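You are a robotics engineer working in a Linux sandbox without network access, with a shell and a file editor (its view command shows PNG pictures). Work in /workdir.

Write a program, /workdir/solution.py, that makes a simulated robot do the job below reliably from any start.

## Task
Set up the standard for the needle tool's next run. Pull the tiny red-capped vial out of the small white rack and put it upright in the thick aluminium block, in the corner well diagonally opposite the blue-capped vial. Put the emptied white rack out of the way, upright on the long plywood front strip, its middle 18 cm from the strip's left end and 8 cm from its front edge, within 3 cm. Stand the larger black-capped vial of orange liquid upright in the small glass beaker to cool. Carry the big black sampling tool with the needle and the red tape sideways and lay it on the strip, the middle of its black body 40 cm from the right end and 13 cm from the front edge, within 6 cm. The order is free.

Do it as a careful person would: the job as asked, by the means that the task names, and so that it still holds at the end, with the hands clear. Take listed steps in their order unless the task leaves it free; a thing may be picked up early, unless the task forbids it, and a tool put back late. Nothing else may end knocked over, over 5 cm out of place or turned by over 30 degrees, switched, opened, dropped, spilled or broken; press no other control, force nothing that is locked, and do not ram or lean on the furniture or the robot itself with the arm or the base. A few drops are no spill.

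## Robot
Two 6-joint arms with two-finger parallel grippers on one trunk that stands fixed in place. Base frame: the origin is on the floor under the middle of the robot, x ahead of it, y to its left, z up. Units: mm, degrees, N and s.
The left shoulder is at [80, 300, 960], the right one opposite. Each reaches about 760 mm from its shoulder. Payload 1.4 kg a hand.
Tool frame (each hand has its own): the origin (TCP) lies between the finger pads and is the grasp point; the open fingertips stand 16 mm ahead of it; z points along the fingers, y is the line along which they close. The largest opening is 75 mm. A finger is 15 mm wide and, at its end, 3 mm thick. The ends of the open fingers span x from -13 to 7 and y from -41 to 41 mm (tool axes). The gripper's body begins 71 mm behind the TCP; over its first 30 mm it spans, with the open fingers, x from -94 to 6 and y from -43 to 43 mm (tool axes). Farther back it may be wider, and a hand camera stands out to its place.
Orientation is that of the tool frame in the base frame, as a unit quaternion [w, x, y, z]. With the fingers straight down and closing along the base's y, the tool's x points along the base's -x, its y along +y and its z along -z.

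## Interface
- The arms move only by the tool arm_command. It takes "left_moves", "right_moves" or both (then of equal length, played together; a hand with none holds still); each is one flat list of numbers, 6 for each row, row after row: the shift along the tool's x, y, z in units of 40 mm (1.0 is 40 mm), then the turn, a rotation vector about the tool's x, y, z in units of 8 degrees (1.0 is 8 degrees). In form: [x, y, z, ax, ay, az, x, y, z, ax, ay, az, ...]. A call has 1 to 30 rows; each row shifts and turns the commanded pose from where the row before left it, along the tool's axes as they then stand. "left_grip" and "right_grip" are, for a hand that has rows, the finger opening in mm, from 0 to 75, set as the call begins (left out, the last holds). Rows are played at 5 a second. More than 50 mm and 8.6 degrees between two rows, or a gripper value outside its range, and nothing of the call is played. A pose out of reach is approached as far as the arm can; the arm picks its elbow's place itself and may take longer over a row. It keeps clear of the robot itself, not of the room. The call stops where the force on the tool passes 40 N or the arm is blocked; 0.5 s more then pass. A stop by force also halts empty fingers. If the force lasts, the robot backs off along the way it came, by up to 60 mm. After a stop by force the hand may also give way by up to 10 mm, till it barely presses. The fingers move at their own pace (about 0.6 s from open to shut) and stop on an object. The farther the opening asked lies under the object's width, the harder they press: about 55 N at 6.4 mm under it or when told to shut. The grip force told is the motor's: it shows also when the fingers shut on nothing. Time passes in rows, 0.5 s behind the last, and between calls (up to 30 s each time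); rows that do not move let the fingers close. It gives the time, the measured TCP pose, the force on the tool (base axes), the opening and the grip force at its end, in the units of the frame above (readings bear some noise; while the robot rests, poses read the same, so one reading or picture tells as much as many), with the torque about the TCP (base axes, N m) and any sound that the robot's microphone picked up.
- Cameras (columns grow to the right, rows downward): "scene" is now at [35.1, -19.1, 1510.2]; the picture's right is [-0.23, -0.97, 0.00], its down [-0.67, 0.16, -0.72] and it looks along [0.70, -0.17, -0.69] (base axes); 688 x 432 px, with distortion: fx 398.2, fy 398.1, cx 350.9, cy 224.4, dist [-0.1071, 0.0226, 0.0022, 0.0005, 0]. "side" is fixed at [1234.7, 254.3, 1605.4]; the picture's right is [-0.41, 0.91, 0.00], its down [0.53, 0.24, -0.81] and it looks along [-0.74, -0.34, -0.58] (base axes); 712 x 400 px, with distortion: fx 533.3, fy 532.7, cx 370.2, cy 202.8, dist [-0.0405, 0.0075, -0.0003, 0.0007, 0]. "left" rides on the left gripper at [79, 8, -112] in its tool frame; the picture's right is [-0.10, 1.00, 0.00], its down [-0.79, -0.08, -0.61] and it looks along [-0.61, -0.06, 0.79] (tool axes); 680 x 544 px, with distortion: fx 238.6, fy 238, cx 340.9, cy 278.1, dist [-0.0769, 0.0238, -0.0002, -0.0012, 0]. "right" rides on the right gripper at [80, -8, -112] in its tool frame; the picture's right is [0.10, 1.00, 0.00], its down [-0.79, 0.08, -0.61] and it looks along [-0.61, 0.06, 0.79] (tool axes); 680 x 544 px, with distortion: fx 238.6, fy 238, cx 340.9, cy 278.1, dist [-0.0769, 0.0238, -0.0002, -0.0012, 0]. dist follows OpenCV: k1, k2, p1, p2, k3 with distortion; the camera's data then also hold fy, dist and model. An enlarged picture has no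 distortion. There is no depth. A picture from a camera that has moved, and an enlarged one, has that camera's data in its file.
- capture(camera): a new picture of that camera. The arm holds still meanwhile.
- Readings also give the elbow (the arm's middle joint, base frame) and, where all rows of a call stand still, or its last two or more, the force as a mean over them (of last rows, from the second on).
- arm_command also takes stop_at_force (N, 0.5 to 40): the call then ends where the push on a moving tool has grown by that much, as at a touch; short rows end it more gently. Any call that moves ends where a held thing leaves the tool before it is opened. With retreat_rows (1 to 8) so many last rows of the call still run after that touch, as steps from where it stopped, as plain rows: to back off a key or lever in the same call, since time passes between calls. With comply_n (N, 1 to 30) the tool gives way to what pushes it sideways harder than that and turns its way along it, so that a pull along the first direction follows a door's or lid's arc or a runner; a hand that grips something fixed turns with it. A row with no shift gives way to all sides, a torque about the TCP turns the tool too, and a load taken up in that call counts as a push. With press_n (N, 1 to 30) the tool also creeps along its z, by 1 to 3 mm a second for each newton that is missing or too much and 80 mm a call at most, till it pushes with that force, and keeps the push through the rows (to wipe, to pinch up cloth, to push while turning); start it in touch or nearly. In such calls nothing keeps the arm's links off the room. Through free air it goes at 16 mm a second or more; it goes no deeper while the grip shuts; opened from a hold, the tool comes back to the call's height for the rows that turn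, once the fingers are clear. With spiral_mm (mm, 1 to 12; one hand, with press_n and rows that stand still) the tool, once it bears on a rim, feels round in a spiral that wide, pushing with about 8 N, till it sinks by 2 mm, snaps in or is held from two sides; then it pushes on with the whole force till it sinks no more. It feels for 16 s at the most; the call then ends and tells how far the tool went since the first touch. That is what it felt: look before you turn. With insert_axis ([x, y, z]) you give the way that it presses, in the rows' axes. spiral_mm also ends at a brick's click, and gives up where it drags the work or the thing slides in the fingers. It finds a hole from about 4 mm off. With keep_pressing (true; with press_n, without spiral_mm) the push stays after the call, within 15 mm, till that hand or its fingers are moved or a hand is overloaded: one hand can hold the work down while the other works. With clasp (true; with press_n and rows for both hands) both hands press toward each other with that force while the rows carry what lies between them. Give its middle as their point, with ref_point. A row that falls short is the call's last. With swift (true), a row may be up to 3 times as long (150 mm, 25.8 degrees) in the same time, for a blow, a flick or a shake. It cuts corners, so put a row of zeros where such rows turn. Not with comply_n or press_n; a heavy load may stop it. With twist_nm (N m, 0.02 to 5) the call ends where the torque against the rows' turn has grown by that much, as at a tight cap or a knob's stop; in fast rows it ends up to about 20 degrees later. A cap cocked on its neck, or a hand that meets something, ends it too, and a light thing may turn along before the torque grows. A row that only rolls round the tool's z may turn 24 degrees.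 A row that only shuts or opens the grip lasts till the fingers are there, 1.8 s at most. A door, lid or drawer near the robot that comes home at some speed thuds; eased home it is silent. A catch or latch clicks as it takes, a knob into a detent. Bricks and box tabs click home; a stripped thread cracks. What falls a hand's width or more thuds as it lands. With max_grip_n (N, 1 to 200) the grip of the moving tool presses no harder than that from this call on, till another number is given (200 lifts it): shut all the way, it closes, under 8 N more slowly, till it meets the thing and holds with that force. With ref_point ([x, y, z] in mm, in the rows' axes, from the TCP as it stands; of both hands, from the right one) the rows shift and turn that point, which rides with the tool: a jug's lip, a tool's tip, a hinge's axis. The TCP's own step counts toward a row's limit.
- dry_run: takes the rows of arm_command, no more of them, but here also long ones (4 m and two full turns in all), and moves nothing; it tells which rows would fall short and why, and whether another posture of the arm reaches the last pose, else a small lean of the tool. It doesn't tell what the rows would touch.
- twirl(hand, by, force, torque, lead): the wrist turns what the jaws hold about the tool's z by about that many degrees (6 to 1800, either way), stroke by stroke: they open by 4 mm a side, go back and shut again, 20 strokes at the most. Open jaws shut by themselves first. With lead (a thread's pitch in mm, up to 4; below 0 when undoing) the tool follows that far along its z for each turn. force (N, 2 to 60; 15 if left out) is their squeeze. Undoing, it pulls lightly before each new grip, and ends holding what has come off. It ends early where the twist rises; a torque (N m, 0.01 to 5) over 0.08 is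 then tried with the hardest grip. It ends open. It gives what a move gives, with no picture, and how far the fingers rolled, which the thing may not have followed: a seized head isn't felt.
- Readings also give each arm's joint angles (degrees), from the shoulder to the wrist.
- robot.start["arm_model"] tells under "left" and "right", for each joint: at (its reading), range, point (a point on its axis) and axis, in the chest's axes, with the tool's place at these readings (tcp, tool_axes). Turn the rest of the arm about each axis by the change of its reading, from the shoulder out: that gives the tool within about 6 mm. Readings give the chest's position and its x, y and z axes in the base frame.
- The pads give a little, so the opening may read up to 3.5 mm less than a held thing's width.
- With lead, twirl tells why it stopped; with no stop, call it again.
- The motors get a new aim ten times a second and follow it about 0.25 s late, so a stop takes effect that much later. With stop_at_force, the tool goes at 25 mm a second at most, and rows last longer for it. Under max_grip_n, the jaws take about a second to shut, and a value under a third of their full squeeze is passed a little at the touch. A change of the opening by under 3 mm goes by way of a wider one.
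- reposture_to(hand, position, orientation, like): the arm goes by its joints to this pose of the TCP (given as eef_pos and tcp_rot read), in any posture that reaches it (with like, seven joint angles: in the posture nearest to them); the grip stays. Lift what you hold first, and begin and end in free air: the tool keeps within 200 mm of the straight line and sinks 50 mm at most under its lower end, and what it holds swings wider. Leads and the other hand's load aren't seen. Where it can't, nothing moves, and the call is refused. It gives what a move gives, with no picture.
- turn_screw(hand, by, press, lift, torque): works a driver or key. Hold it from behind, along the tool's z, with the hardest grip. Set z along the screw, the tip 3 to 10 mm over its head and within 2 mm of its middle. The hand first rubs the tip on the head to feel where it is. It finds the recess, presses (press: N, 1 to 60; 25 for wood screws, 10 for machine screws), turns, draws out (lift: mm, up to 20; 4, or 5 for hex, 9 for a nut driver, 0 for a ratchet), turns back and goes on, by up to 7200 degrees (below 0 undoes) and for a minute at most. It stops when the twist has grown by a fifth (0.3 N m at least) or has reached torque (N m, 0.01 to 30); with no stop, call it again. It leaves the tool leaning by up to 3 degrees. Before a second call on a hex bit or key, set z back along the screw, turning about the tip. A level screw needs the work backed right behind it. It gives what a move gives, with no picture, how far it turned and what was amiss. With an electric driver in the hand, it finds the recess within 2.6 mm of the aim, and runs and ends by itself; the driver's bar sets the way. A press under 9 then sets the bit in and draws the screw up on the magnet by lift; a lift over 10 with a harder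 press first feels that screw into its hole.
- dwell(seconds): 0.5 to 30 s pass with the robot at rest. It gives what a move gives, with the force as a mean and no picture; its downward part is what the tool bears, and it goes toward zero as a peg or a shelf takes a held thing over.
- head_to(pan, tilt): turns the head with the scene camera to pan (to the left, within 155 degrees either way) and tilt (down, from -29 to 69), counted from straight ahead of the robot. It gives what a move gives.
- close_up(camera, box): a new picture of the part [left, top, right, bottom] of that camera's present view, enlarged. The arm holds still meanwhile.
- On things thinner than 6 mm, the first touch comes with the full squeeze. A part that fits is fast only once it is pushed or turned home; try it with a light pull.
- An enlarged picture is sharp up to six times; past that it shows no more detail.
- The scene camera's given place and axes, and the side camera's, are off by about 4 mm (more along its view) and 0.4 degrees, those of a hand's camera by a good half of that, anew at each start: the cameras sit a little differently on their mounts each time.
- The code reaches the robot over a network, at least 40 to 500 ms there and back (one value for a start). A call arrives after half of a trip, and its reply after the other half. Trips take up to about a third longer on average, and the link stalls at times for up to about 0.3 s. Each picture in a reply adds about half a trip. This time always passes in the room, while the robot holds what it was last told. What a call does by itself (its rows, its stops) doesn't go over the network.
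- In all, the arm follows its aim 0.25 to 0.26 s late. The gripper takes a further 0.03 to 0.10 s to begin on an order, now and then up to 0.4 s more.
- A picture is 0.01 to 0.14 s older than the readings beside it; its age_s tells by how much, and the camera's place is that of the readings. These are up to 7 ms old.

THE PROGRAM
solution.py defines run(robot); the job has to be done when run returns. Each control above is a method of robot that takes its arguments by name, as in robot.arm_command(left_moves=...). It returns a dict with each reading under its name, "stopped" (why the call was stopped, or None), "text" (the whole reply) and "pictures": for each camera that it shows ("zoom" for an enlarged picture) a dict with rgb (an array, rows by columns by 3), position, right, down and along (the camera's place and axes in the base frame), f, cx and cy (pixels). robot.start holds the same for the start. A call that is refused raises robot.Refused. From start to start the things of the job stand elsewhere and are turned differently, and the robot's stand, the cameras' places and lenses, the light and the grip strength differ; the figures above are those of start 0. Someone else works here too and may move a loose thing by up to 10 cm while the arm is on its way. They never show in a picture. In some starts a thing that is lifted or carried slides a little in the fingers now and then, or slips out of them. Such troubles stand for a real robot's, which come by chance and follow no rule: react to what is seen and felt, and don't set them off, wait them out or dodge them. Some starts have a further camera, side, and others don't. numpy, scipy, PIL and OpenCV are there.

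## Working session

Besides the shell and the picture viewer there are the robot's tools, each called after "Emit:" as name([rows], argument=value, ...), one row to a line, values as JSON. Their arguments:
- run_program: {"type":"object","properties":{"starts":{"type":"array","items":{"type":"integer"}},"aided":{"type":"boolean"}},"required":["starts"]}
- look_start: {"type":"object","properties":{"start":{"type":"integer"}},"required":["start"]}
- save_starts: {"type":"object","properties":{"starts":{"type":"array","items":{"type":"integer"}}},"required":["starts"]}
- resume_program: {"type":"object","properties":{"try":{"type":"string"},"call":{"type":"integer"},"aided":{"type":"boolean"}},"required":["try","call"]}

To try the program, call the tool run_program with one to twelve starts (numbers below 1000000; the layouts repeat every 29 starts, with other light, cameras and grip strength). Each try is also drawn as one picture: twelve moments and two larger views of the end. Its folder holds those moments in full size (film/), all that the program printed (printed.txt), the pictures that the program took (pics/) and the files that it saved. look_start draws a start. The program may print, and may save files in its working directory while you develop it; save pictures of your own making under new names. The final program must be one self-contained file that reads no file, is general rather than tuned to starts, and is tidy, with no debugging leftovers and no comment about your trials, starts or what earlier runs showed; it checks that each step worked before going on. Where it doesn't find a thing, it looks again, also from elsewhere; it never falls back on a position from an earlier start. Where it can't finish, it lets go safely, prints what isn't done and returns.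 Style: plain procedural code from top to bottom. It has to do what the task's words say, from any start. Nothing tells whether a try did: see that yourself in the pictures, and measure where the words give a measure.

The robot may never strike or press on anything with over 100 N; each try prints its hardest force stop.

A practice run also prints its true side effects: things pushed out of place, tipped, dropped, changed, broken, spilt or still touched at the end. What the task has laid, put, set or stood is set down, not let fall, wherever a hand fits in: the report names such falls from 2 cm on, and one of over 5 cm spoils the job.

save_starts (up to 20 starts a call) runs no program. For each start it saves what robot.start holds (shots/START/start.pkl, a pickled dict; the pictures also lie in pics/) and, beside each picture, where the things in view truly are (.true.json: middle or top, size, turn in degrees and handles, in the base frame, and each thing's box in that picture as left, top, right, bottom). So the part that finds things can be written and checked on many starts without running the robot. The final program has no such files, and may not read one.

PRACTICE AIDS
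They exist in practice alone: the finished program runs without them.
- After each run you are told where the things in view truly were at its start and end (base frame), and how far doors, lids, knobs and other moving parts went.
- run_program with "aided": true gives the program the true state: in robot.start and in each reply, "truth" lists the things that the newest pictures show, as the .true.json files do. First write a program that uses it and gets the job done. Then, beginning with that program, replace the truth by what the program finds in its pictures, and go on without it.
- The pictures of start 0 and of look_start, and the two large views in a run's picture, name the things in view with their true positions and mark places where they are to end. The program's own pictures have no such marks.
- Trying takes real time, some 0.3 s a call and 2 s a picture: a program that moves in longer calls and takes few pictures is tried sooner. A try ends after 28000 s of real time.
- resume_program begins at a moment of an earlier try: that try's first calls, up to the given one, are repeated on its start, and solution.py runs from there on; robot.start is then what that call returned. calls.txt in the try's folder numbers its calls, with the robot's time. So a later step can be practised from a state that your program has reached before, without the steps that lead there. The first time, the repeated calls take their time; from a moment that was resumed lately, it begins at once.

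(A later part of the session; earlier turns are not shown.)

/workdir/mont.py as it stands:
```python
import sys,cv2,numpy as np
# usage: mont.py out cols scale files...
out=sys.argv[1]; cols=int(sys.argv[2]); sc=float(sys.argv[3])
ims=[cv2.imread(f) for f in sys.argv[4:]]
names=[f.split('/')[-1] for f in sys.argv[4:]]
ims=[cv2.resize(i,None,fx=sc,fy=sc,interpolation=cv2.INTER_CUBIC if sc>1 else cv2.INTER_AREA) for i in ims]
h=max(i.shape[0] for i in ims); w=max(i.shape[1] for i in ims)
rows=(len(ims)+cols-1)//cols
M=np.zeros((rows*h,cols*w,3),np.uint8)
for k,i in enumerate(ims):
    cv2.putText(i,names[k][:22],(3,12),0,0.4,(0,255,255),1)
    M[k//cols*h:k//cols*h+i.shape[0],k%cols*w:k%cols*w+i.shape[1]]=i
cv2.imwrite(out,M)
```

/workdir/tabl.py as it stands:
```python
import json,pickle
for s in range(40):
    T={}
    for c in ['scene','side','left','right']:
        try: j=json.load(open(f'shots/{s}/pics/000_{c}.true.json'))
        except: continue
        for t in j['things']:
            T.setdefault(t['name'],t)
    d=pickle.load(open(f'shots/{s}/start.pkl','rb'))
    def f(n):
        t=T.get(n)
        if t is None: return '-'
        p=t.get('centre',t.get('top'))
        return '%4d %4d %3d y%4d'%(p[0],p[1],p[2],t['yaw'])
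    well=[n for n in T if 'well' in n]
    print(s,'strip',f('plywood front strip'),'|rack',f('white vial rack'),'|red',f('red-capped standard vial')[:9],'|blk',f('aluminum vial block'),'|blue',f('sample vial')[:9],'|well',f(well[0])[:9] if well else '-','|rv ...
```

```bash
cd /workdir; cat manh.py kin.py vis0.py
```

```text
import numpy as np, cv2
from scipy.spatial.transform import Rotation as Rot
def axes(p): return np.array([p['right'],p['down'],p['along']])
def segments(p,hand=True):
    g=cv2.cvtColor(p['rgb'],cv2.COLOR_RGB2GRAY); H,W=g.shape
    K=np.array([[p['f'],0,p['cx']],[0,p['fy'],p['cy']],[0,0,1.]]); s=1.5
    K2=np.array([[p['f']*s,0,p['cx']*s],[0,p['f']*s,p['cy']*s],[0,0,1.]])
    mx,my=cv2.initUndistortRectifyMap(K,np.asarray(p['dist'],float),None,K2,(int(W*s),int(H*s)),cv2.CV_32FC1)
    u=cv2.remap(g,mx,my,cv2.INTER_CUBIC,borderMode=cv2.BORDER_REPLICATE)
    L=cv2.createLineSegmentDetector().detect(u)[0].reshape(-1,4).astype(float)
    a=np.c_[(L[:,:2]-K2[:2,2])/K2[0,0],np.ones(len(L))]; b=np.c_[(L[:,2:]-K2[:2,2])/K2[0,0],np.ones(len(L))]
    ln=np.hypot(L[:,0]-L[:,2],L[:,1]-L[:,3])/s
    m=(a+b)/2; ok=ln>14
    if hand:
        ok&=~((np.abs(m[:,0])<0.8)&(m[:,1]>0.15)&(m[:,1]<0.9))&~((np.abs(m[:,0])<0.4)&(m[:,1]>0.8))
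    n=np.cross(a,b); n/=np.linalg.norm(n,axis=1)[:,None]
    return n[ok],ln[ok],L[ok],u
def level(p,yaw=0.,dbg=False,span=8):
    n,ln,L,u=segments(p); n=n@axes(p)
    A=Rot.from_euler('z',yaw,degrees=True).as_matrix()
    g=np.arange(-span,span+.1,1.); G=np.radians(np.stack(np.meshgrid(g,g,g),-1).reshape(-1,3))
    Ms=Rot.from_rotvec(G).as_matrix()
    r=np.abs(np.einsum('gij,nj->gni',(A.T@Ms).astype(np.float32),n.astype(np.float32))).min(2)
    w=np.minimum(ln,80)
    sc=(w/(1+(r/0.012)**2)).sum(1); E=Ms[sc.argmax()]
    for s in (0.015,0.01,0.007,0.005,0.005,0.004,0.004):
        m=n@E.T; d=m@A; k=np.abs(d).argmin(1); r=d[np.arange(len(d)),k]
        J=np.cross(m,A.T[k]); sig=np.hypot(s,0.12/ln); ww=1/sig**2/(1+(r/sig)**2)**2
        H=J.T@(J*ww[:,None]); E=Rot.from_rotvec(-np.linalg.solve(H,J.T@(ww*r))).as_matrix()@E
    sd=np.degrees(np.sqrt(np.diag(np.linalg.inv(H))))
    if dbg:
        im=cv2.cvtColor(u,cv2.COLOR_GRAY2RGB)
        for l,kk,rr,ss in zip(L,k,r,sig): cv2.line(im,(int(l[0]),int(l[1])),(int(l[2]),int(l[3])),[(255,0,0),(0,255,0),(0,0,255)][kk] if abs(rr)<1.5*ss else (255,255,0),1)
        return E,sd,im
    return E,sd
def ik(h,p,R):
    w=np.asarray(p)-R@[43.9,0,166.2]-[60,300 if h=='left' else -300,960]
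    a=np.arctan2(w[1],w[0]); er=np.array([np.cos(a),np.sin(a),0]); et=np.array([-np.sin(a),np.cos(a),0]); z=R[:,2]
    ph=np.arctan2(z@er,z[2])%(2*np.pi); r=np.hypot(w[0],w[1])-20-74.1*np.sin(ph); u=w[2]-74.1*np.cos(ph)
    D=np.hypot(r,u); g=np.arccos(np.clip((D*D-264**2-252.2**2)/(2*264*252.2),-1,1))
    q2=np.arctan2(r,u)-np.arctan2(252.2*np.sin(g),264+252.2*np.cos(g)); q4=g+np.radians(13.75)
    x0=np.cross(et,np.sin(ph)*er+[0,0,np.cos(ph)])
    return np.degrees([a,q2,q4,ph-q2-q4,np.arcsin(z@et),np.arctan2(np.cross(x0,R[:,0])@z,x0@R[:,0])]),D
def fk(h,q):
    a,q2,q4,q5,yw,ro=np.radians(q); er=np.array([np.cos(a),np.sin(a),0]); et=np.array([-np.sin(a),np.cos(a),0]); ez=np.array([0,0,1.])
    d=lambda t: np.sin(t)*er+np.cos(t)*ez; ph=q2+q4+q5
    w=np.array([60,300 if h=='left' else -300,960])+20*er+264*d(q2)+252.2*d(q2+q4-np.radians(13.75))+74.1*d(ph)
    z=np.cos(yw)*d(ph)+np.sin(yw)*et; x0=np.cross(et,d(ph)); x=np.cos(ro)*x0+np.sin(ro)*np.cross(z,x0)
    R=np.c_[x,np.cross(z,x),z]; return w+R@[43.9,0,166.2],R
def jgo(h,q,grip=None):
    q0=ik(h,*W.cmd[h])[0]; q=np.array(q,float); n=int(np.abs(q-q0).max()/3.5)+1; rows=[]
    for i in range(1,n+1): rows+=rows_to(h,*fk(h,q0+(q-q0)*i/n),step=45,turn=8)
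    for i in range(0,len(rows),180): W.r=W.robot.arm_command(**{h+'_moves':rows[i:i+180]},**({h+'_grip':grip} if grip is not None else {}))
    tell(h,'jgo')
W.C={'left':np.eye(3),'right':np.eye(3)}; W.d={'left':np.zeros(3),'right':np.zeros(3)}
def calib(h):
    p=cap(h); E,sd=level(p); Rm=meas(h)[1]; W.C[h]=Rm.T@E@Rm; print('calib',h,rv(E),'tool',rv(W.C[h]),'q',ik(h,*meas(h))[0]); return p
def true(h):
    p,R=meas(h); return p+W.d[h],R@W.C[h]
def goto(h,p,R,tol=1.0,it=4,**kw):
    p=np.array(p,float)-W.d[h]; R=R@W.C[h].T
    D=ik(h,p,R)[1]
    if D>513: print('OUT OF REACH',D); raise SystemExit
    m,Rm=meas(h); c,Rc=W.cmd[h]
    go(h,p+W.off[h],R,say=False,**kw)
    for i in range(it):
        if W.r['stopped']: break
        m,Rm=meas(h); e=p-m
        if np.linalg.norm(e)<tol: break
        c,Rc=W.cmd[h]; go(h,c+e,R@Rm.T@Rc,say=False)
    m,Rm=meas(h); tell(h,'goto D%.0f res %s'%(D,m-p))
W.off={'left':np.zeros(3),'right':np.zeros(3)}
from scipy.optimize import least_squares
SCREWS=np.array([[39.7,-149.6,941.9],[-21,-149.6,941.9],[59.4,81.8,941.9],[19.2,-84.4,948],[-27.2,-79.5,948],[0,-22,976.1],[0,16.2,976.1]])
def screws(p,dist):
    g=p['rgb'].min(2); d=6.0*p['f']/dist; out=[]
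    k=cv2.getStructuringElement(cv2.MORPH_ELLIPSE,(int(d*1.6)|1,)*2)
    bg=cv2.morphologyEx(cv2.GaussianBlur(g,(0,0),0.8),cv2.MORPH_OPEN,k)
    m=((g.astype(int)-bg>45)&(bg<110)).astype(np.uint8)
    m=cv2.morphologyEx(m,cv2.MORPH_CLOSE,np.ones((3,3),np.uint8))
    for c in cv2.findContours(m,cv2.RETR_EXTERNAL,cv2.CHAIN_APPROX_NONE)[0]:
        h=cv2.convexHull(c); (u,v),(a,b),_=cv2.minAreaRect(h); a,b=max(a,b)+1,min(a,b)+1
        if 0.5*d<a<1.8*d and b>0.22*a:
            M=cv2.moments(h)
            if M['m00']>0: out.append([M['m10']/M['m00'],M['m01']/M['m00']])
    return np.array(out).reshape(-1,2)
def fixed(p,h):
    q=dict(p); m,Rm=meas(h); E=Rm@W.C[h]@Rm.T
    for k in('right','down','along'): q[k]=E@p[k]
    q['position']=m+E@(p['position']-m); return q
def shift_fit(q,X,uv,span=14):
    g=np.arange(-span,span+.1,1.5); G=np.stack(np.meshgrid(g,g,g),-1).reshape(-1,3)
    P=proj(q,X[None]-G[:,None]); d=np.linalg.norm(P[:,:,None]-uv,axis=3).min(2); s=q['f']/200*1.5
    t=G[(1/(1+(d/s)**2)).sum(1).argmax()]
    for _ in range(2):
        D=np.linalg.norm(proj(q,X-t)[:,None]-uv,axis=2); ok=D.min(1)<2*s; j=D.argmin(1)
        r=least_squares(lambda t:(proj(q,X[ok]-t)-uv[j[ok]]).ravel(),t); t=r.x
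    return t,ok.sum(),np.abs(r.fun).max()
KJ=np.array([80,80,80,10,10,10.])
def jac(h,q):
    p,R=fk(h,q); J=np.zeros((6,6))
    for i in range(6):
        p2,R2=fk(h,q+np.eye(6)[i]*0.01); J[:3,i]=(p2-p)/1000/np.radians(0.01); J[3:,i]=rv(R2@R.T)/0.01
    return J
W.log=[]; W.o={'left':np.zeros(6),'right':np.zeros(6)}
def qm(h): return ik(h,*meas(h))[0]
def jcmd(h,q,rate=1.5,grip=None,still=0,**kw):
    q0=ik(h,*W.cmd[h])[0]; n=int(np.abs(q-q0).max()/rate)+1; rows=[]
    for i in range(1,n+1): rows+=rows_to(h,*fk(h,q0+(q-q0)*i/n),step=45,turn=8)
    rows+=[0.]*6*still
    if grip is not None: kw[h+'_grip']=grip
    for i in range(0,len(rows),180): W.r=W.robot.arm_command(**{h+'_moves':rows[i:i+180]},**kw)
    W.log.append((h,q.copy(),qm(h),{k:v for k,v in W.r.items() if k!='pictures'})); pickle.dump(W.log,open('log.pkl','wb'))
def toq(h,p,R):
    q,D=ik(h,np.array(p,float)-W.d[h],R@W.C[h].T)
    if D>513: print('OUT OF REACH',D); raise SystemExit
    return q
def reach(h,p,R,it=3,tol=1.0,lim=None,ff=np.zeros(6),**kw):
    q=toq(h,p,R); o=W.o[h]
    jcmd(h,q+o+ff,**kw)
    for i in range(it):
        if np.linalg.norm(true(h)[0]-p)<tol: break
        o=o+q-qm(h); L=np.array([.8,1.5,1.5,2.5,2,2]) if lim is None else lim; o=np.clip(o,-L,L); jcmd(h,q+o+ff)
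    W.o[h]=o
    t,Rt=true(h); print('reach t%.0f D%.0f'%(W.r['clock'],ik(h,*meas(h))[1]),t,'res',t-p,rv(Rt@R.T),'o',o,'F',W.r[h+'_wrist_force'],W.r[h+'_wrist_torque'],W.r[h+'_opening'],W.r['stopped'] or '')
def tru(n): return [(t['centre'],t['yaw'],t['tilt'],t['foot_top_z']) for t in W.r['truth'] if n in t['name']]
```

```bash
cd /workdir; cat e3.py lib.py; python tabl.py; ls runs
```

```text
def run(robot):
    init(robot); h='right'; T=W.T
    q=ik(h,*meas(h))[0]; jgo(h,[q[0],-20,110,45,0,0])
    t=T['needle sampling tool']; yaw=t['yaw']; Rz=Rv([0,0,yaw]); o=np.array(t['centre'])*[1,1,0]+Rz@[10.2,56.6,0]
    L=lambda u,v,z: o+Rz@[u,v,z]
    far=abs(yaw)<90; ps=yaw if far else (yaw%360)-180
    def look():
        p=calib(h); z=zoom(h,fixed(p,h),L(10,-60,955),260); q=fixed(z,h)
        d,n,e=shift_fit(q,o+SCREWS@Rz.T,screws(z,np.linalg.norm(q['position']-L(0,-60,950)))); print('shift',d,n,e)
        if n>=3: W.d[h]=d
    calib(h)
    if not far:
        R=tool_R(45,ps); g=L(58,-63,950)-R@[6,0,16]; side=R[:,2]*0
        reach(h,g+[-30,0,70],R,grip=45,it=0); look(); reach(h,g+[0,0,30],R); look()
    else:
        R=tool_R(33,ps)@Rv([0,0,90]); 
        c=L(9,-22,975); up=R[:,1]*np.sign(R[2,1]); g=c+R[:,2]*3.5-up*26-R@[0,0,16]
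        reach(h,g-R[:,2]*70,R,grip=64,it=0); look(); reach(h,g-R[:,2]*30,R); look()
    reach(h,g,R,rate=0.7); s=cap('side'); zoom('side',s,g,150); p=cap(h); zoom(h,fixed(p,h),g,200); print(tru('needle'))
    jcmd(h,ik(h,*W.cmd[h])[0],grip=0,still=5); print('grip',W.r[h+'_opening'],W.r[h+'_grip_force'],true(h)[0],tru('needle'))
    def FF(w,dz):
        q=toq(h,g+[0,0,dz],R); F=np.array([0,0,w]); return np.degrees(jac(h,q).T@np.r_[F,np.cross((L(10,-28,930)-g)/1000,F)]/KJ)
    for w,dz in[(2,0),(4,2),(6,5),(7,15)]:
        reach(h,g+[0,0,dz],R,it=0,ff=FF(w,dz),rate=0.7); print(w,tru('needle'))
    reach(h,g+[0,0,40],R,it=4,ff=FF(7,40),lim=np.array([2,5,5,10,6,6])); print(tru('needle'),'off',ik(h,*W.cmd[h])[0]-qm(h),'ff',FF(7,40)); calib(h); zoom('side',s,g,250)
    W.r=robot.dwell(seconds=3); print(W.r[h+'_wrist_force'],W.r[h+'_wrist_torque'],tru('needle'))
    reach(h,g+[0,-100,40],R,it=0,ff=FF(7,40)); print(tru('needle'))
    g=g+[0,-100,0]; o=o+[0,-100,0]
    reach(h,g+[0,0,5],R,it=0,ff=FF(7,5),rate=0.7); print(tru('needle')); W.o[h]*=0
    reach(h,g,R,it=0,rate=0.7); print(tru('needle')); jcmd(h,ik(h,*W.cmd[h])[0],grip=64 if far else 45,still=4)
    reach(h,g-R[:,2]*40+[0,0,10],R,it=0)
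import json,cv2,numpy as np
np.set_printoptions(precision=1,suppress=True,linewidth=160)
def load(f):
    p=json.load(open(f.replace('.png','')+'.json'))
    p={k:(np.array(v) if isinstance(v,list) else v) for k,v in p.items()}
    p['rgb']=cv2.imread(f.replace('.png','')+'.png')[:,:,::-1].copy()
    return p
def Rc(p): return np.array([p['right'],p['down'],p['along']])
def K(p): return np.array([[p['f'],0,p['cx']],[0,p.get('fy',p['f']),p['cy']],[0,0,1.]])
def proj(p,X):
    X=np.asarray(X,float); d=(X-p['position'])@Rc(p).T
    x=d[...,0]/d[...,2]; y=d[...,1]/d[...,2]
    if 'dist' in p:
        k=p['dist']; r=x*x+y*y; s=1+k[0]*r+k[1]*r*r+k[4]*r**3
        x,y=x*s+2*k[2]*x*y+k[3]*(r+2*x*x), y*s+k[2]*(r+2*y*y)+2*k[3]*x*y
    return np.stack([p['cx']+p['f']*x,p['cy']+p.get('fy',p['f'])*y],-1)
def ray(p,uv):
    uv=np.asarray(uv,float).reshape(-1,1,2)
    n=cv2.undistortPoints(uv,K(p),np.asarray(p.get('dist',np.zeros(5)),float)).reshape(-1,2)
    d=np.c_[n,np.ones(len(n))]@Rc(p); return d/np.linalg.norm(d,axis=1)[:,None]
def onz(p,uv,z):
    d=ray(p,uv); return p['position']+d*((z-p['position'][2])/d[:,2])[:,None]
def tri(obs):
    A=np.zeros((3,3));b=np.zeros(3);L=[]
    for p,uv in obs:
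        d=ray(p,uv)[0];M=np.eye(3)-np.outer(d,d);A+=M;b+=M@p['position'];L.append((M,p['position']))
    X=np.linalg.solve(A,b); return X,max(np.linalg.norm(M@(X-c)) for M,c in L)
def top(p,z,x0,x1,y0,y1,s):
    # image up = +x, left = +y
    xs=np.arange(x1,x0,-1/s);ys=np.arange(y1,y0,-1/s)
    X=np.stack(np.broadcast_arrays(xs[:,None],ys[None,:],z),-1).astype(float)
    uv=proj(p,X).astype(np.float32)
    return cv2.remap(p['rgb'],uv[...,0],uv[...,1],cv2.INTER_LINEAR)
def save(f,rgb): cv2.imwrite(f,np.ascontiguousarray(rgb[:,:,::-1]) if rgb.ndim==3 else rgb)
0 strip  621 -135 907 y -90 |rack  604  224 915 y -90 |red  568  242 |blk  650   90 927 y -90 |blue  677  135 |well  623   45 |rv  530  170 |bk  529  107 |tool  659 -202 948 y   8 [-13.3, 43.6] 4 front right
1 strip  621  -35 907 y -90 |rack  722  370 915 y -90 |red  686  388 |blk - |blue - |well  623  145 |rv  530  270 |bk  524  196 |tool  608 -132 948 y -13 [7.0, 50.9] 4 front right
2 strip  621  -85 907 y -90 |rack  712  288 915 y -90 |red  676  306 |blk  650  140 927 y -90 |blue  677  185 |well  623   95 |rv  530  220 |bk  529  138 |tool  622 -224 948 y-170 [-2.3, 47.0] 4 front right
3 strip  621  -85 907 y -90 |rack  718  304 915 y -90 |red  682  322 |blk  650  140 927 y -90 |blue  677  185 |well  623   95 |rv  530  220 |bk  521   93 |tool  640 -211 948 y  -2 [-5.6, 52.3] 4 front right
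4 strip  621  -85 907 y -90 |rack  614  404 915 y -90 |red  578  422 |blk - |blue - |well  623   95 |rv  530  220 |bk  520  111 |tool  674 -169 948 y -11 [5.7, 47.5] 4 front right
5 strip  521  -85 907 y -90 |rack  648  327 915 y -90 |red  612  345 |blk  550  140 927 y -90 |blue  577  185 |well  523   95 |rv  430  220 |bk  450   75 |tool  528 -214 948 y  -2 [7.5, 50.0] 4 front right
6 strip  621 -135 907 y -90 |rack  654  216 915 y -90 |red  618  234 |blk  650   90 927 y -90 |blue  677  135 |well  623   45 |rv  530  170 |bk  551   86 |tool  585 -252 948 y   3 [-4.3, 47.3] 4 front right
7 strip  621 -135 907 y -90 |rack  602  343 915 y -90 |red  566  361 |blk - |blue - |well  623   45 |rv  530  170 |bk  534  104 |tool  679 -214 948 y-172 [-1.1, 42.5] 4 front right
8 strip  571  -85 907 y -90 |rack  661  381 915 y -90 |red  625  399 |blk  600  140 927 y -90 |blue  627  185 |well  573   95 |rv  480  220 |bk  480   74 |tool  574 -260 948 y -13 [-9.2, 52.0] 4 front right
9 strip  571  -85 907 y -90 |rack  605  420 915 y -90 |red  569  438 |blk - |blue - |well  573   95 |rv  480  220 |bk  506  163 |tool  637 -151 948 y  -4 [2.2, 56.4] 4 front right
10 strip  621  -85 907 y -90 |rack  708  318 915 y -90 |red  672  336 |blk  650  140 927 y -90 |blue  677  185 |well  623   95 |rv  530  220 |bk  545   69 |tool  615 -228 948 y -15 [-8.2, 41.0] 4 front right
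11 strip  571  -85 907 y -90 |rack  661  271 915 y -90 |red  625  289 |blk  600  140 927 y -90 |blue - |well  573   95 |rv  480  220 |bk  567   29 |tool  599 -238 948 y 162 [-4.6, 48.8] 4 front right
12 strip  621 -135 907 y -90 |rack  547  261 915 y -90 |red  511  279 |blk - |blue - |well  623   45 |rv  530  170 |bk  519  -12 |tool  631 -273 948 y -11 [-4.4, 38.1] 4 front right
13 strip  621 -135 907 y -90 |rack  711  211 915 y -90 |red - |blk  650   90 927 y -90 |blue  677  135 |well  623   45 |rv  530  170 |bk  522   86 |tool  646 -307 948 y  -4 [-4.5, 53.2] 4 front right
14 strip  671  -85 907 y -90 |rack  653  408 915 y -90 |red  617  426 |blk - |blue - |well  673   95 |rv  580  220 |bk  584  111 |tool  683 -182 948 y -11 [8.2, 49.0] 4 front right
15 strip  671 -135 907 y -90 |rack  680  362 915 y -90 |red  644  380 |blk - |blue - |well  673   45 |rv  580  170 |bk  569   57 |tool  707 -237 948 y  19 [7.8, 46.9] 4 front right
16 strip  571  -85 907 y -90 |rack  586  388 915 y -90 |red  550  406 |blk - |blue - |well  573   95 |rv  480  220 |bk  470   47 |tool  560 -200 948 y 180 [5.6, 51.5] 4 front right
17 strip - |rack  701  317 915 y -90 |red  665  335 |blk - |blue - |well  623   95 |rv  530  220 |bk  548   70 |tool  584 -189 948 y  -1 [-4.3, 50.8] 4 front right
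18 strip  621  -35 907 y -90 |rack  704  309 915 y -90 |red - |blk  650  190 927 y -90 |blue - |well  623  145 |rv  530  270 |bk  532  181 |tool  584 -115 948 y-179 [8.3, 48.1] 4 front right
19 strip  621  -35 907 y -90 |rack  606  443 915 y -90 |red  570  461 |blk - |blue - |well  623  145 |rv  530  270 |bk  526  153 |tool  624 -122 948 y   8 [9.3, 43.1] 4 front right
20 strip  571 -135 907 y -90 |rack  642  353 915 y -90 |red  606  371 |blk  600   90 927 y -90 |blue  627  135 |well  573   45 |rv  480  170 |bk  470   31 |tool  593 -235 948 y 168 [1.2, 44.9] 4 front right
21 strip  571  -85 907 y -90 |rack  511  324 915 y -90 |red  475  342 |blk - |blue - |well  573   95 |rv  480  220 |bk  509   98 |tool  553 -209 948 y 170 [-2.4, 52.6] 4 front right
22 strip  621  -35 907 y -90 |rack  686  461 915 y -90 |red  650  479 |blk - |blue - |well  623  145 |rv  530  270 |bk  519  153 |tool  658 -157 948 y  10 [4.6, 46.1] 4 front right
23 strip  621  -85 907 y -90 |rack  722  349 915 y -90 |red  686  367 |blk - |blue - |well  623   95 |rv  530  220 |bk  545  148 |tool  610 -154 948 y 177 [2.2, 51.7] 4 front right
24 strip  571  -85 907 y -90 |rack  614  287 915 y -90 |red  578  305 |blk  600  140 927 y -90 |blue  627  185 |well  573   95 |rv  480  220 |bk  503  133 |tool  567 -152 948 y-176 [-8.5, 56.6] 4 front right
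25 strip  621  -35 907 y -90 |rack  677  396 915 y -90 |red  641  414 |blk - |blue - |well  623  145 |rv  530  270 |bk  518  184 |tool  638 -171 948 y 161 [2.9, 50.1] 4 front right
26 strip  621  -85 907 y -90 |rack  675  292 915 y -90 |red  639  310 |blk  650  140 927 y -90 |blue  677  185 |well  623   95 |rv  530  220 |bk  537   71 |tool  629 -223 948 y-160 [0.7, 52.1] 4 front right
27 strip  571  -85 907 y -90 |rack  619  291 915 y -90 |red  583  309 |blk  600  140 927 y -90 |blue  627  185 |well  573   95 |rv  480  220 |bk  497   92 |tool  557 -155 948 y 178 [2.4, 55.0] 4 front right
28 strip  571  -85 907 y -90 |rack  503  275 915 y -90 |red  467  293 |blk  600  140 927 y -90 |blue  627  185 |well  573   95 |rv  480  220 |bk  503  149 |tool  567 -144 948 y   0 [-5.6, 57.4] 4 front right
29 strip  621 -135 907 y -90 |rack  604  224 915 y -90 |red  568  242 |blk  650   90 927 y -90 |blue  677  135 |well  623   45 |rv  530  170 |bk  529  107 |tool  659 -202 948 y   8 [-9.3, 37.5] 4 front right
30 strip  621  -35 907 y -90 |rack  722  370 915 y -90 |red  686  388 |blk - |blue - |well  623  145 |rv  530  270 |bk  524  196 |tool  608 -132 948 y -13 [9.1, 44.6] 4 front right
31 strip  621  -85 907 y -90 |rack  712  288 915 y -90 |red  676  306 |blk  650  140 927 y -90 |blue  677  185 |well  623   95 |rv  530  220 |bk  529  138 |tool  622 -224 948 y-170 [-10.1, 51.1] 4 front right
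32 strip  621  -85 907 y -90 |rack  718  304 915 y -90 |red  682  322 |blk  650  140 927 y -90 |blue  677  185 |well  623   95 |rv  530  220 |bk  521   93 |tool  640 -211 948 y  -2 [1.7, 51.2] 4 front right
33 strip  621  -85 907 y -90 |rack  614  404 915 y -90 |red  578  422 |blk - |blue - |well  623   95 |rv  530  220 |bk  520  111 |tool  674 -169 948 y -11 [-1.8, 39.9] 4 front right
34 strip  521  -85 907 y -90 |rack  648  327 915 y -90 |red - |blk  550  140 927 y -90 |blue  577  185 |well  523   95 |rv  430  220 |bk  450   75 |tool  528 -214 948 y  -2 [5.4, 58.8] 4 front right
35 strip  621 -135 907 y -90 |rack  654  216 915 y -90 |red  618  234 |blk  650   90 927 y -90 |blue  677  135 |well  623   45 |rv  530  170 |bk  551   86 |tool  585 -252 948 y   3 [-10.8, 55.3] 4 front right
36 strip  621 -135 907 y -90 |rack  602  343 915 y -90 |red  566  361 |blk - |blue - |well  623   45 |rv  530  170 |bk  534  104 |tool  679 -214 948 y-172 [-0.7, 42.4] 4 front right
37 strip  571  -85 907 y -90 |rack  661  381 915 y -90 |red  625  399 |blk  600  140 927 y -90 |blue - |well  573   95 |rv  480  220 |bk  480   74 |tool  574 -260 948 y -13 [0.1, 40.5] 4 front right
38 strip  571  -85 907 y -90 |rack  605  420 915 y -90 |red  569  438 |blk - |blue - |well  573   95 |rv  480  220 |bk  506  163 |tool  637 -151 948 y  -4 [-0.3, 56.9] 4 front right
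39 strip  621  -85 907 y -90 |rack  708  318 915 y -90 |red  672  336 |blk  650  140 927 y -90 |blue  677  185 |well  623   95 |rv  530  220 |bk  545   69 |tool  615 -228 948 y -15 [-5.3, 44.1] 4 front right
003_start0
004_start0
005_start11
005_start5
006_start11
006_start5
007_start16
007_start6
```

View /workdir/start0/pics/000_scene.png

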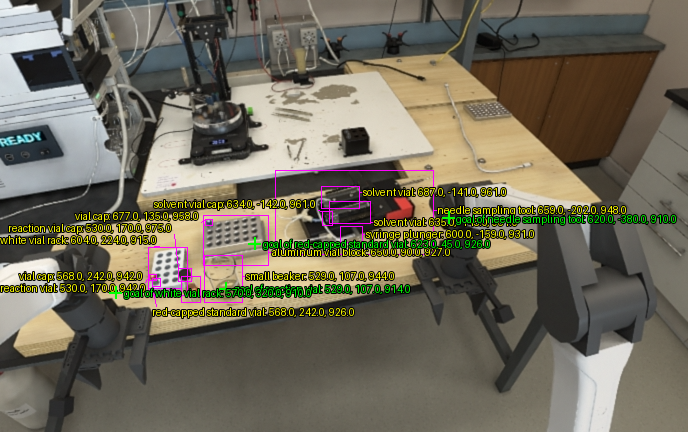

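```bash
cd /workdir; ls runs/007_start16 runs/007_start16/pics runs/007_start6/pics runs/004_start0/pics; cat runs/007_start16/printed.txt | cut -c1-260; cat shots/16/pics/000_scene.true.json | head -c 3000
```

```text
runs/004_start0/pics:
000_left.json
000_left.png
000_right.json
000_right.png
000_scene.json
000_scene.png
000_side.json
000_side.png
006_left.json
006_left.png
008_left.json
008_left.png
009_scene.json
009_scene.png
010_zoom.json
010_zoom.png
011_side.json
011_side.png
012_zoom.json
012_zoom.png
086_right.json
086_right.png
088_right.json
088_right.png
089_zoom.json
089_zoom.png
093_zoom.json
093_zoom.png
094_left.json
094_left.png
095_zoom.json
095_zoom.png

runs/007_start16:
calls.txt
film
film.png
log.pkl
pics
printed.txt
solution.py

runs/007_start16/pics:
000_left.json
000_left.png
000_right.json
000_right.png
000_scene.json
000_scene.png
000_side.json
000_side.png
002_right.json
002_right.png
005_right.json
005_right.png
006_zoom.json
006_zoom.png
012_right.json
012_right.png
013_zoom.json
013_zoom.png
016_side.json
016_side.png
018_zoom.json
018_zoom.png
019_right.json
019_right.png
020_zoom.json
020_zoom.png
033_right.json
033_right.png
034_zoom.json
034_zoom.png

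runs/007_start6/pics:
000_left.json
000_left.png
000_right.json
000_right.png
000_scene.json
000_scene.png
000_side.json
000_side.png
002_right.json
002_right.png
008_right.json
008_right.png
009_zoom.json
009_zoom.png
014_right.json
014_right.png
015_zoom.json
015_zoom.png
021_side.json
021_side.png
022_zoom.json
022_zoom.png
023_right.json
023_right.png
024_zoom.json
024_zoom.png
037_right.json
037_right.png
038_zoom.json
038_zoom.png
jgo t2.5 r at [ 370.7 -302.7 1061.6] err [-2.9 -1.4 -5.5] rot [0.2 1.3 0.1] F [2.9, 2.2, 0.9] T [0.05, 0.15, -0.07] op 75.2 0.0 q [-0.8, -19.7, 0.0, 110.3, 45.7, 89.4, -0.3]  
calib right [-2.   2.6  1.1] tool [ 0.7  2.6 -2.1] q [ -0.7 -19.7 110.4  45.7   0.5  -0.3]
reach t6 D362 [ 451.2 -193.8 1033.5] res [-3.5 -0.2 -2.1] [-0.   0.2  0.5] o [0. 0. 0. 0. 0. 0.] F [-2.5, -1.6, -1.5] [-0.03, 0.12, 0.07] 45.4 
calib right [-3.   2.   0.8] tool [ 1.5  2.  -2.8] q [ 18.9  -2.2 104.6  31.5 -12.8  14.8]
shift [ -3.1  -1.8 -14.1] 6 1.0332916594211952
reach t12 D371 [ 485.6 -193.1  993.8] res [ 0.8  0.5 -1.8] [ 0.1  0.1 -0.1] o [-0.  -0.   0.5 -0.9  0.  -0.2] F [3.5, 0.9, 2.0] [-0.01, 0.09, -0.02] 45.4 
calib right [-2.9  2.4  1. ] tool [ 1.3  2.4 -2.8] q [ 16.9   6.  101.8  26.2 -10.8  14.5]
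shift [ -3.3  -0.2 -14.4] 5 0.6493354452957192
reach t17 D350 [ 485.1 -193.7  965.9] res [ 0.3 -0.1  0.3] [ 0.1 -0.3  0. ] o [-0.1  0.1  0.9 -1.1 -0.1 -0.3] F [0.9, 0.2, 2.6] [-0.01, 0.05, -0.05] 45.4 
[([560.0, -200.0, 948.0], 180.0, 0, [907.0, 990.0])]
grip 25.9 59.2 [ 485.1 -194.3  964.7] [([560.0, -200.0, 948.0], 180.0, 0, [907.0, 990.0])]
reach t21 D348 [ 485.6 -194.5  965.5] res [ 0.8 -0.9 -0.1] [-0.  -0.6 -0.2] o [-0.1  0.1  0.9 -1.1 -0.1 -0.3] F [2.3, 0.8, 1.2] [-0.01, 0.43, -0.05] 25.9 
2 [([560.0, -200.0, 948.0], 180.0, 0, [907.0, 990.0])]
reach t23 D349 [ 486.  -194.7  966. ] res [ 1.2 -1.1 -1.6] [-0.1 -0.6 -0.1] o [-0.1  0.1  0.9 -1.1 -0.1 -0.3] F [-3.6, -1.0, -6.1] [0.1, -0.07, -0.07] 25.9 
4 [([560.0, -200.0, 948.0], 180.0, 0, [907.0, 990.0])]
reach t24 D350 [ 486.4 -194.9  967. ] res [ 1.6 -1.3 -3.6] [-0.1 -0.7 -0.2] o [-0.1  0.1  0.9 -1.1 -0.1 -0.3] F [-9.5, -2.1, -10.4] [0.42, 0.07, -0.06] 25.9 
6 [([560.0, -200.0, 948.0], 180.0, 0, [907.0, 990.0])]
reach t25 D355 [ 482.8 -194.4  970.6] res [ -2.   -0.8 -10. ] [-0.2  0.6 -0.1] o [-0.1  0.1  0.9 -1.1 -0.1 -0.3] F [-0.8, 0.1, -7.2] [0.38, 0.31, 0.01] 25.9 
7 [([555.0, -200.0, 949.0], -180.0, 2, [905.0, 994.0])]
reach t31 D373 [ 460.5 -194.   977.8] res [-24.3  -0.4 -27.8] [-0.4  7.9  1. ] o [ 0.  -1.3 -1.  -1.5 -1.2 -0.2] F [-0.6, 0.5, -4.0] [0.24, 0.26, 0.08] 25.8 stopped in row 1 (right hand): the arm was blocked; the commanded pose is now the measured one
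[([531.0, -198.0, 952.0], -179.0, 7, [897.0, 1008.0])] off [ -0.   -4.5  -4.4 -14.7  -5.2  -1.8] ff [-0.  -2.3 -2.2 -7.5 -1.9 -1. ]
calib right [-2.7  2.6  1.4] tool [ 1.3  2.6 -2.7] q [ 16.8   6.2 101.3  33.8  -9.   14.8]
[-0.2, -0.2, -3.8] [0.21, 0.22, 0.04] [([531.0, -198.0, 952.0], -179.0, 7, [897.0, 1007.0])]
reach t39 D366 [ 472.9 -290.9  977.2] res [-11.9   2.7 -28.4] [-1.4  7.1  2. ] o [ 0.  -1.3 -1.  -1.5 -1.2 -0.2] F [5.6, 1.2, -3.4] [0.38, 0.12, 0.07] 26.1 
[([543.0, -290.0, 952.0], -178.0, 6, [898.0, 1006.0])]
reach t42 D342 [ 476.9 -293.1  967.4] res [-7.9  0.5 -3.2] [-1.6  2.1  2.3] o [ 0.  -1.3 -1.  -1.5 -1.2 -0.2] F [1.4, 0.7, 1.5] [0.43, -0.07, 0.06] 26.1 
[([550.0, -292.0, 949.0], -178.0, 1, [906.0, 992.0])]
reach t45 D334 [ 474.7 -293.9  962.1] res [-10.1  -0.3  -3.5] [-1.5  1.5  2.2] o [ 0. -0. -0. -0. -0. -0.] F [4.3, 2.2, 12.0] [-0.07, 0.52, -0.05] 26.1 
[([551.0, -292.0, 948.0], -178.0, 0, [907.0, 990.0])]
reach t49 D336 [ 430.4 -297.9  961.7] res [-26.1  -4.3 -42.1] [-1.4 10.   1.4] o [ 0. -0. -0. -0. -0. -0.] F [2.2, -0.7, 0.6] [0.07, -0.1, -0.02] 44.7 
.
.
.
.
.
.
.
.
.
.
.
.
.
.
.
.
.
.
.
.
.
.
.
.
.
.
.
.
.
.
.
.
.
.
.
.
.
.
.
.
.
.
.
.
.
.
.
.
.
.
.
.
.
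.
.
.
.
.
.
.
.
.
.
.
.
.
.
.
.
.
.
.
.
.
.
.
.
.
.
.
.
.
.
.
.
.
.
.
.
.
.
.
.
.
.
.
.
.
.
.
.
.
.
.
.
.
.
.
.
.
.
.
.
.
.
.
.
.
.
.
.
.
.
.
.
.
.
.
.
.
.
.
.
.
.
.
.
.
.
.
.
.
.
.
.
.
.
.
.
.
.
.
.
.
.
.
.
.
.
.
.
.
.
.
.
.
.
.
.
.
.
.
.
.
.
.
.
.
.
.
.
.
.
.
.
.
.
.
.
.
.
.
.
.
.
.
.
.
.
.
.
.
.
.
.
.
.
.
.
.
.
.
.
.
.
.
.
.
.
.
.
.
.
.
.
.
.
.
.
.
.
.
.
.
.
.
.
.
.
.
.
.
.
.
.
.
.
.
.
.
.
.
.
.
.
.
.
.
.
.
.
.
.
.
.
.
.
.
.
.
.
.
.
.
.
.
.
.
.
.
.
.
.
.
.
.
.
.
.
.
.
.
.
.
.
.
.
.
.
.
.
.
.
.
.
.
.
.
.
.
.
.
.
.
.
.
.
.
.
.
.
.
.
.
.
.
.
.
.
.
.
.
.
.
.
.
.
.
.
.
.
.
.
.
.
.
.
.
.
.
.
.
.
.
.
.
.
.
.
.
.
.
.
.
.
.
.
.
.
.
.
.
.
.
.
.
.
.
.
.
.
.
.
.
.
.
.
.
.
.
.
.
.
.
.
.
.
.
.
.
.
.
.
.
.
.
.
.
.
.
.
.
.
.
.
.
.
.
.
.
.
.
.
.
.
.
.
.
.
.
.
.
.
.
.
.
.
.
.
.
.
.
.
.
.
.
.
.
.
.
.
.
.
.
.
.
.
.
.
.
.
.
.
.
.
.
.
.
.
.
.
.
.
.
.
.
.
.
.
.
.
.
.
.
.
.
.
.
.
.
.
.
.
.
.
.
.
.
.
.
.
.
.
.
.
.
.
.
.
.
.
.
.
.
.
.
.
.
.
.
.
.
.
.
.
.
.
.
.
.
.
.
.
.
.
.
.
.
.
.
.
.
.
.
.
.
.
.
.
.
.
.
.
.
.
.
.
.
.
.
.
.
.
.
.
.
.
.
.
.
.
.
.
.
.
.
.
.
.
.
.
.
.
.
.
.
.
.
.
.
.
.
.
.
.
.
.
.
.
.
.
.
.
.
.
.
.
.
.
.
.
.
.
.
.
.
.
.
.
.
.
.
.
.
.
.
.
.
.
.
.
.
.
.
.
.
.
.
.
.
.
.
.
.
.
.
.
.
.
.
.
.
.
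.
.
.
.
.
.
.
.
.
.
.
.
.
.
.
.
.
.
.
.
.
.
.
.
.
.
.
.
.
.
.
.
.
.
.
.
.
.
.
.
.
.
.
.
.
.
.
.
.
.
.
.
.
.
.
.
.
.
.
.
.
.
.
.
.
.
.
.
.
.
.
.
.
.
.
.
.
.
.
.
.
.
.
.
.
.
.
.
.
.
.
.
.
.
.
.
.
.
.
.
.
.
.
.
.
.
.
.
.
.
.
.
.
.
.
.
.
.
.
.
.
.
.
.
.
.
.
.
.
.
.
.
.
.
.
.
.
.
.
.
.
.
.
.
.
.
.
.
.
.
.
.
.
.
.
.
.
.
.
.
.
.
.
.
.
.
.
.
.
.
.
.
.
.
.
.
.
.
.
.
.
.
.
.
.
.
.
.
.
.
.
.
.
.
.
.
.
.
.
.
.
.
.
.
.
.
.
.
.
.
.
.
.
.
.
.
.
.
.
.
.
.
.
.
.
.
.
.
.
.
.
.
.
.
.
.
.
.
.
.
.
.
.
.
.
.
.
.
.
.
.
.
.
.
.
.
.
.
.
.
.
.
.
.
.
.
.
.
.
.
.
.
.
.
.
.
.
.
.
.
.
.
.
.
.
.
.
.
.
.
.
.
.
.
.
.
.
.
.
.
.
.
.
.
.
.
.
.
.
.
.
.
.
.
.
.
.
.
.
.
.
.
.
.
.
.
.
.
.
.
.
.
.
.
.
.
.
.
.
.
.
.
.
.
.
.
.

{"time_s": 0.0, "things": [{"name": "red-capped standard vial", "centre": [550.0, 406.0, 926.0], "size": [12.0, 12.0, 32.0], "yaw": -90.0, "tilt": 0, "foot_top_z": [910.0, 942.0], "box": [182, 183, 189, 190]}, {"name": "front right well of the vial block", "top": [573.0, 95.0, 926.0], "size": [13.0, 13.0], "yaw": -90.0}, {"name": "reaction vial", "centre": [480.0, 220.0, 942.0], "size": [21.0, 21.0, 70.0], "yaw": -90.0, "tilt": 0, "foot_top_z": [907.0, 977.0], "box": [255, 205, 271, 229]}, {"name": "small beaker", "centre": [470.0, 47.0, 944.0], "size": [57.0, 56.0, 73.0], "yaw": 126.0, "tilt": 0, "foot_top_z": [907.0, 980.0], "box": [338, 200, 371, 247]}, {"name": "white vial rack", "centre": [586.0, 388.0, 915.0], "size": [62.0, 98.0, 16.0], "yaw": -90.0, "tilt": 0, "foot_top_z": [907.0, 923.0], "box": [178, 160, 223, 199]}, {"name": "plywood front strip", "top": [571.0, -85.0, 907.0], "size": [1240.0, 252.0], "yaw": -90.0}, {"name": "needle sampling tool", "centre": [560.0, -200.0, 948.0], "size": [236.0, 390.0, 83.0], "yaw": 180.0, "tilt": 0, "foot_top_z": [907.0, 990.0], "box": [383,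 156, 582, 257]}, {"name": "solvent vial cap", "centre": [523.0, -263.0, 961.0], "size": [27.0, 27.0, 89.0], "yaw": 180.0, "tilt": 90, "foot_top_z": [946.0, 975.0], "box": [538, 204, 550, 219]}, {"name": "solvent vial", "centre": [523.0, -257.0, 961.0], "size": [28.0, 28.0, 94.0], "yaw": 180.0, "tilt": 90, "foot_top_z": [946.0, 976.0], "box": [496, 200, 542, 218]}, {"name": "solvent vial cap", "centre": [576.0, -263.0, 961.0], "size": [27.0, 27.0, 89.0], "yaw": 180.0, "tilt": 90, "foot_top_z": [946.0, 975.0], "box": [534, 184, 544, 198]}, {"name": "solvent vial", "centre": [576.0, -257.0, 961.0], "size": [28.0, 28.0, 94.0], "yaw": 180.0, "tilt": 90, "foot_top_z": [946.0, 976.0], "box": [493, 179, 537, 195]}, {"name": "syringe plunger", "centre": [612.0, -252.0, 931.0], "moves": "slides", "axis": [0.0, 1.0, 0.0], "now": 0.0, "shut_open": [0.0, 30.0]}, {"name": "vial cap", "centre": [550.0, 406.0, 942.0], "size": [13.0, 12.0, 6.0], "yaw": -90.0, "tilt": 0, "foot_top_z": [939.0, 945.0], "box": [180, 179, 186, 184]}, {"name": "lab wipe cloth", "centre": [603.0, 748.0, 872.0], "corners": [[702.0, 845.0, 873.0], [503.0, 852.0, 872.0], [497.0, 654.0, 872.0], [696.0, 648.0, 874.0]], "top_z": 874.0, "box": [10, 147, 124, 216]}, {"name": "reaction vial cap", "centre": [480.0, 220.0, 975.0], "size": [21.0, 21.0, 11.0], "yaw": -90.0, "tilt": 0, "foot_top_z": [969.0, 980.0], "box": [253, 197, 266, 209]}]}
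```

```bash
cd /workdir; for f in runs/00[3-7]*/printed.txt; do grep -v '^\.$' $f > /tmp/x && cp /tmp/x $f; done; python mont.py /tmp/m.png 2 1 runs/007_start16/pics/{018_zoom,034_zoom}.png runs/007_start6/pics/{022_zoom,038_zoom}.png; python mont.py /tmp/m2.png 2 1 runs/007_start16/pics/{005_right,006_zoom}.png runs/007_start6/pics/{008_right,009_zoom}.png
```

```text
(no output)
```

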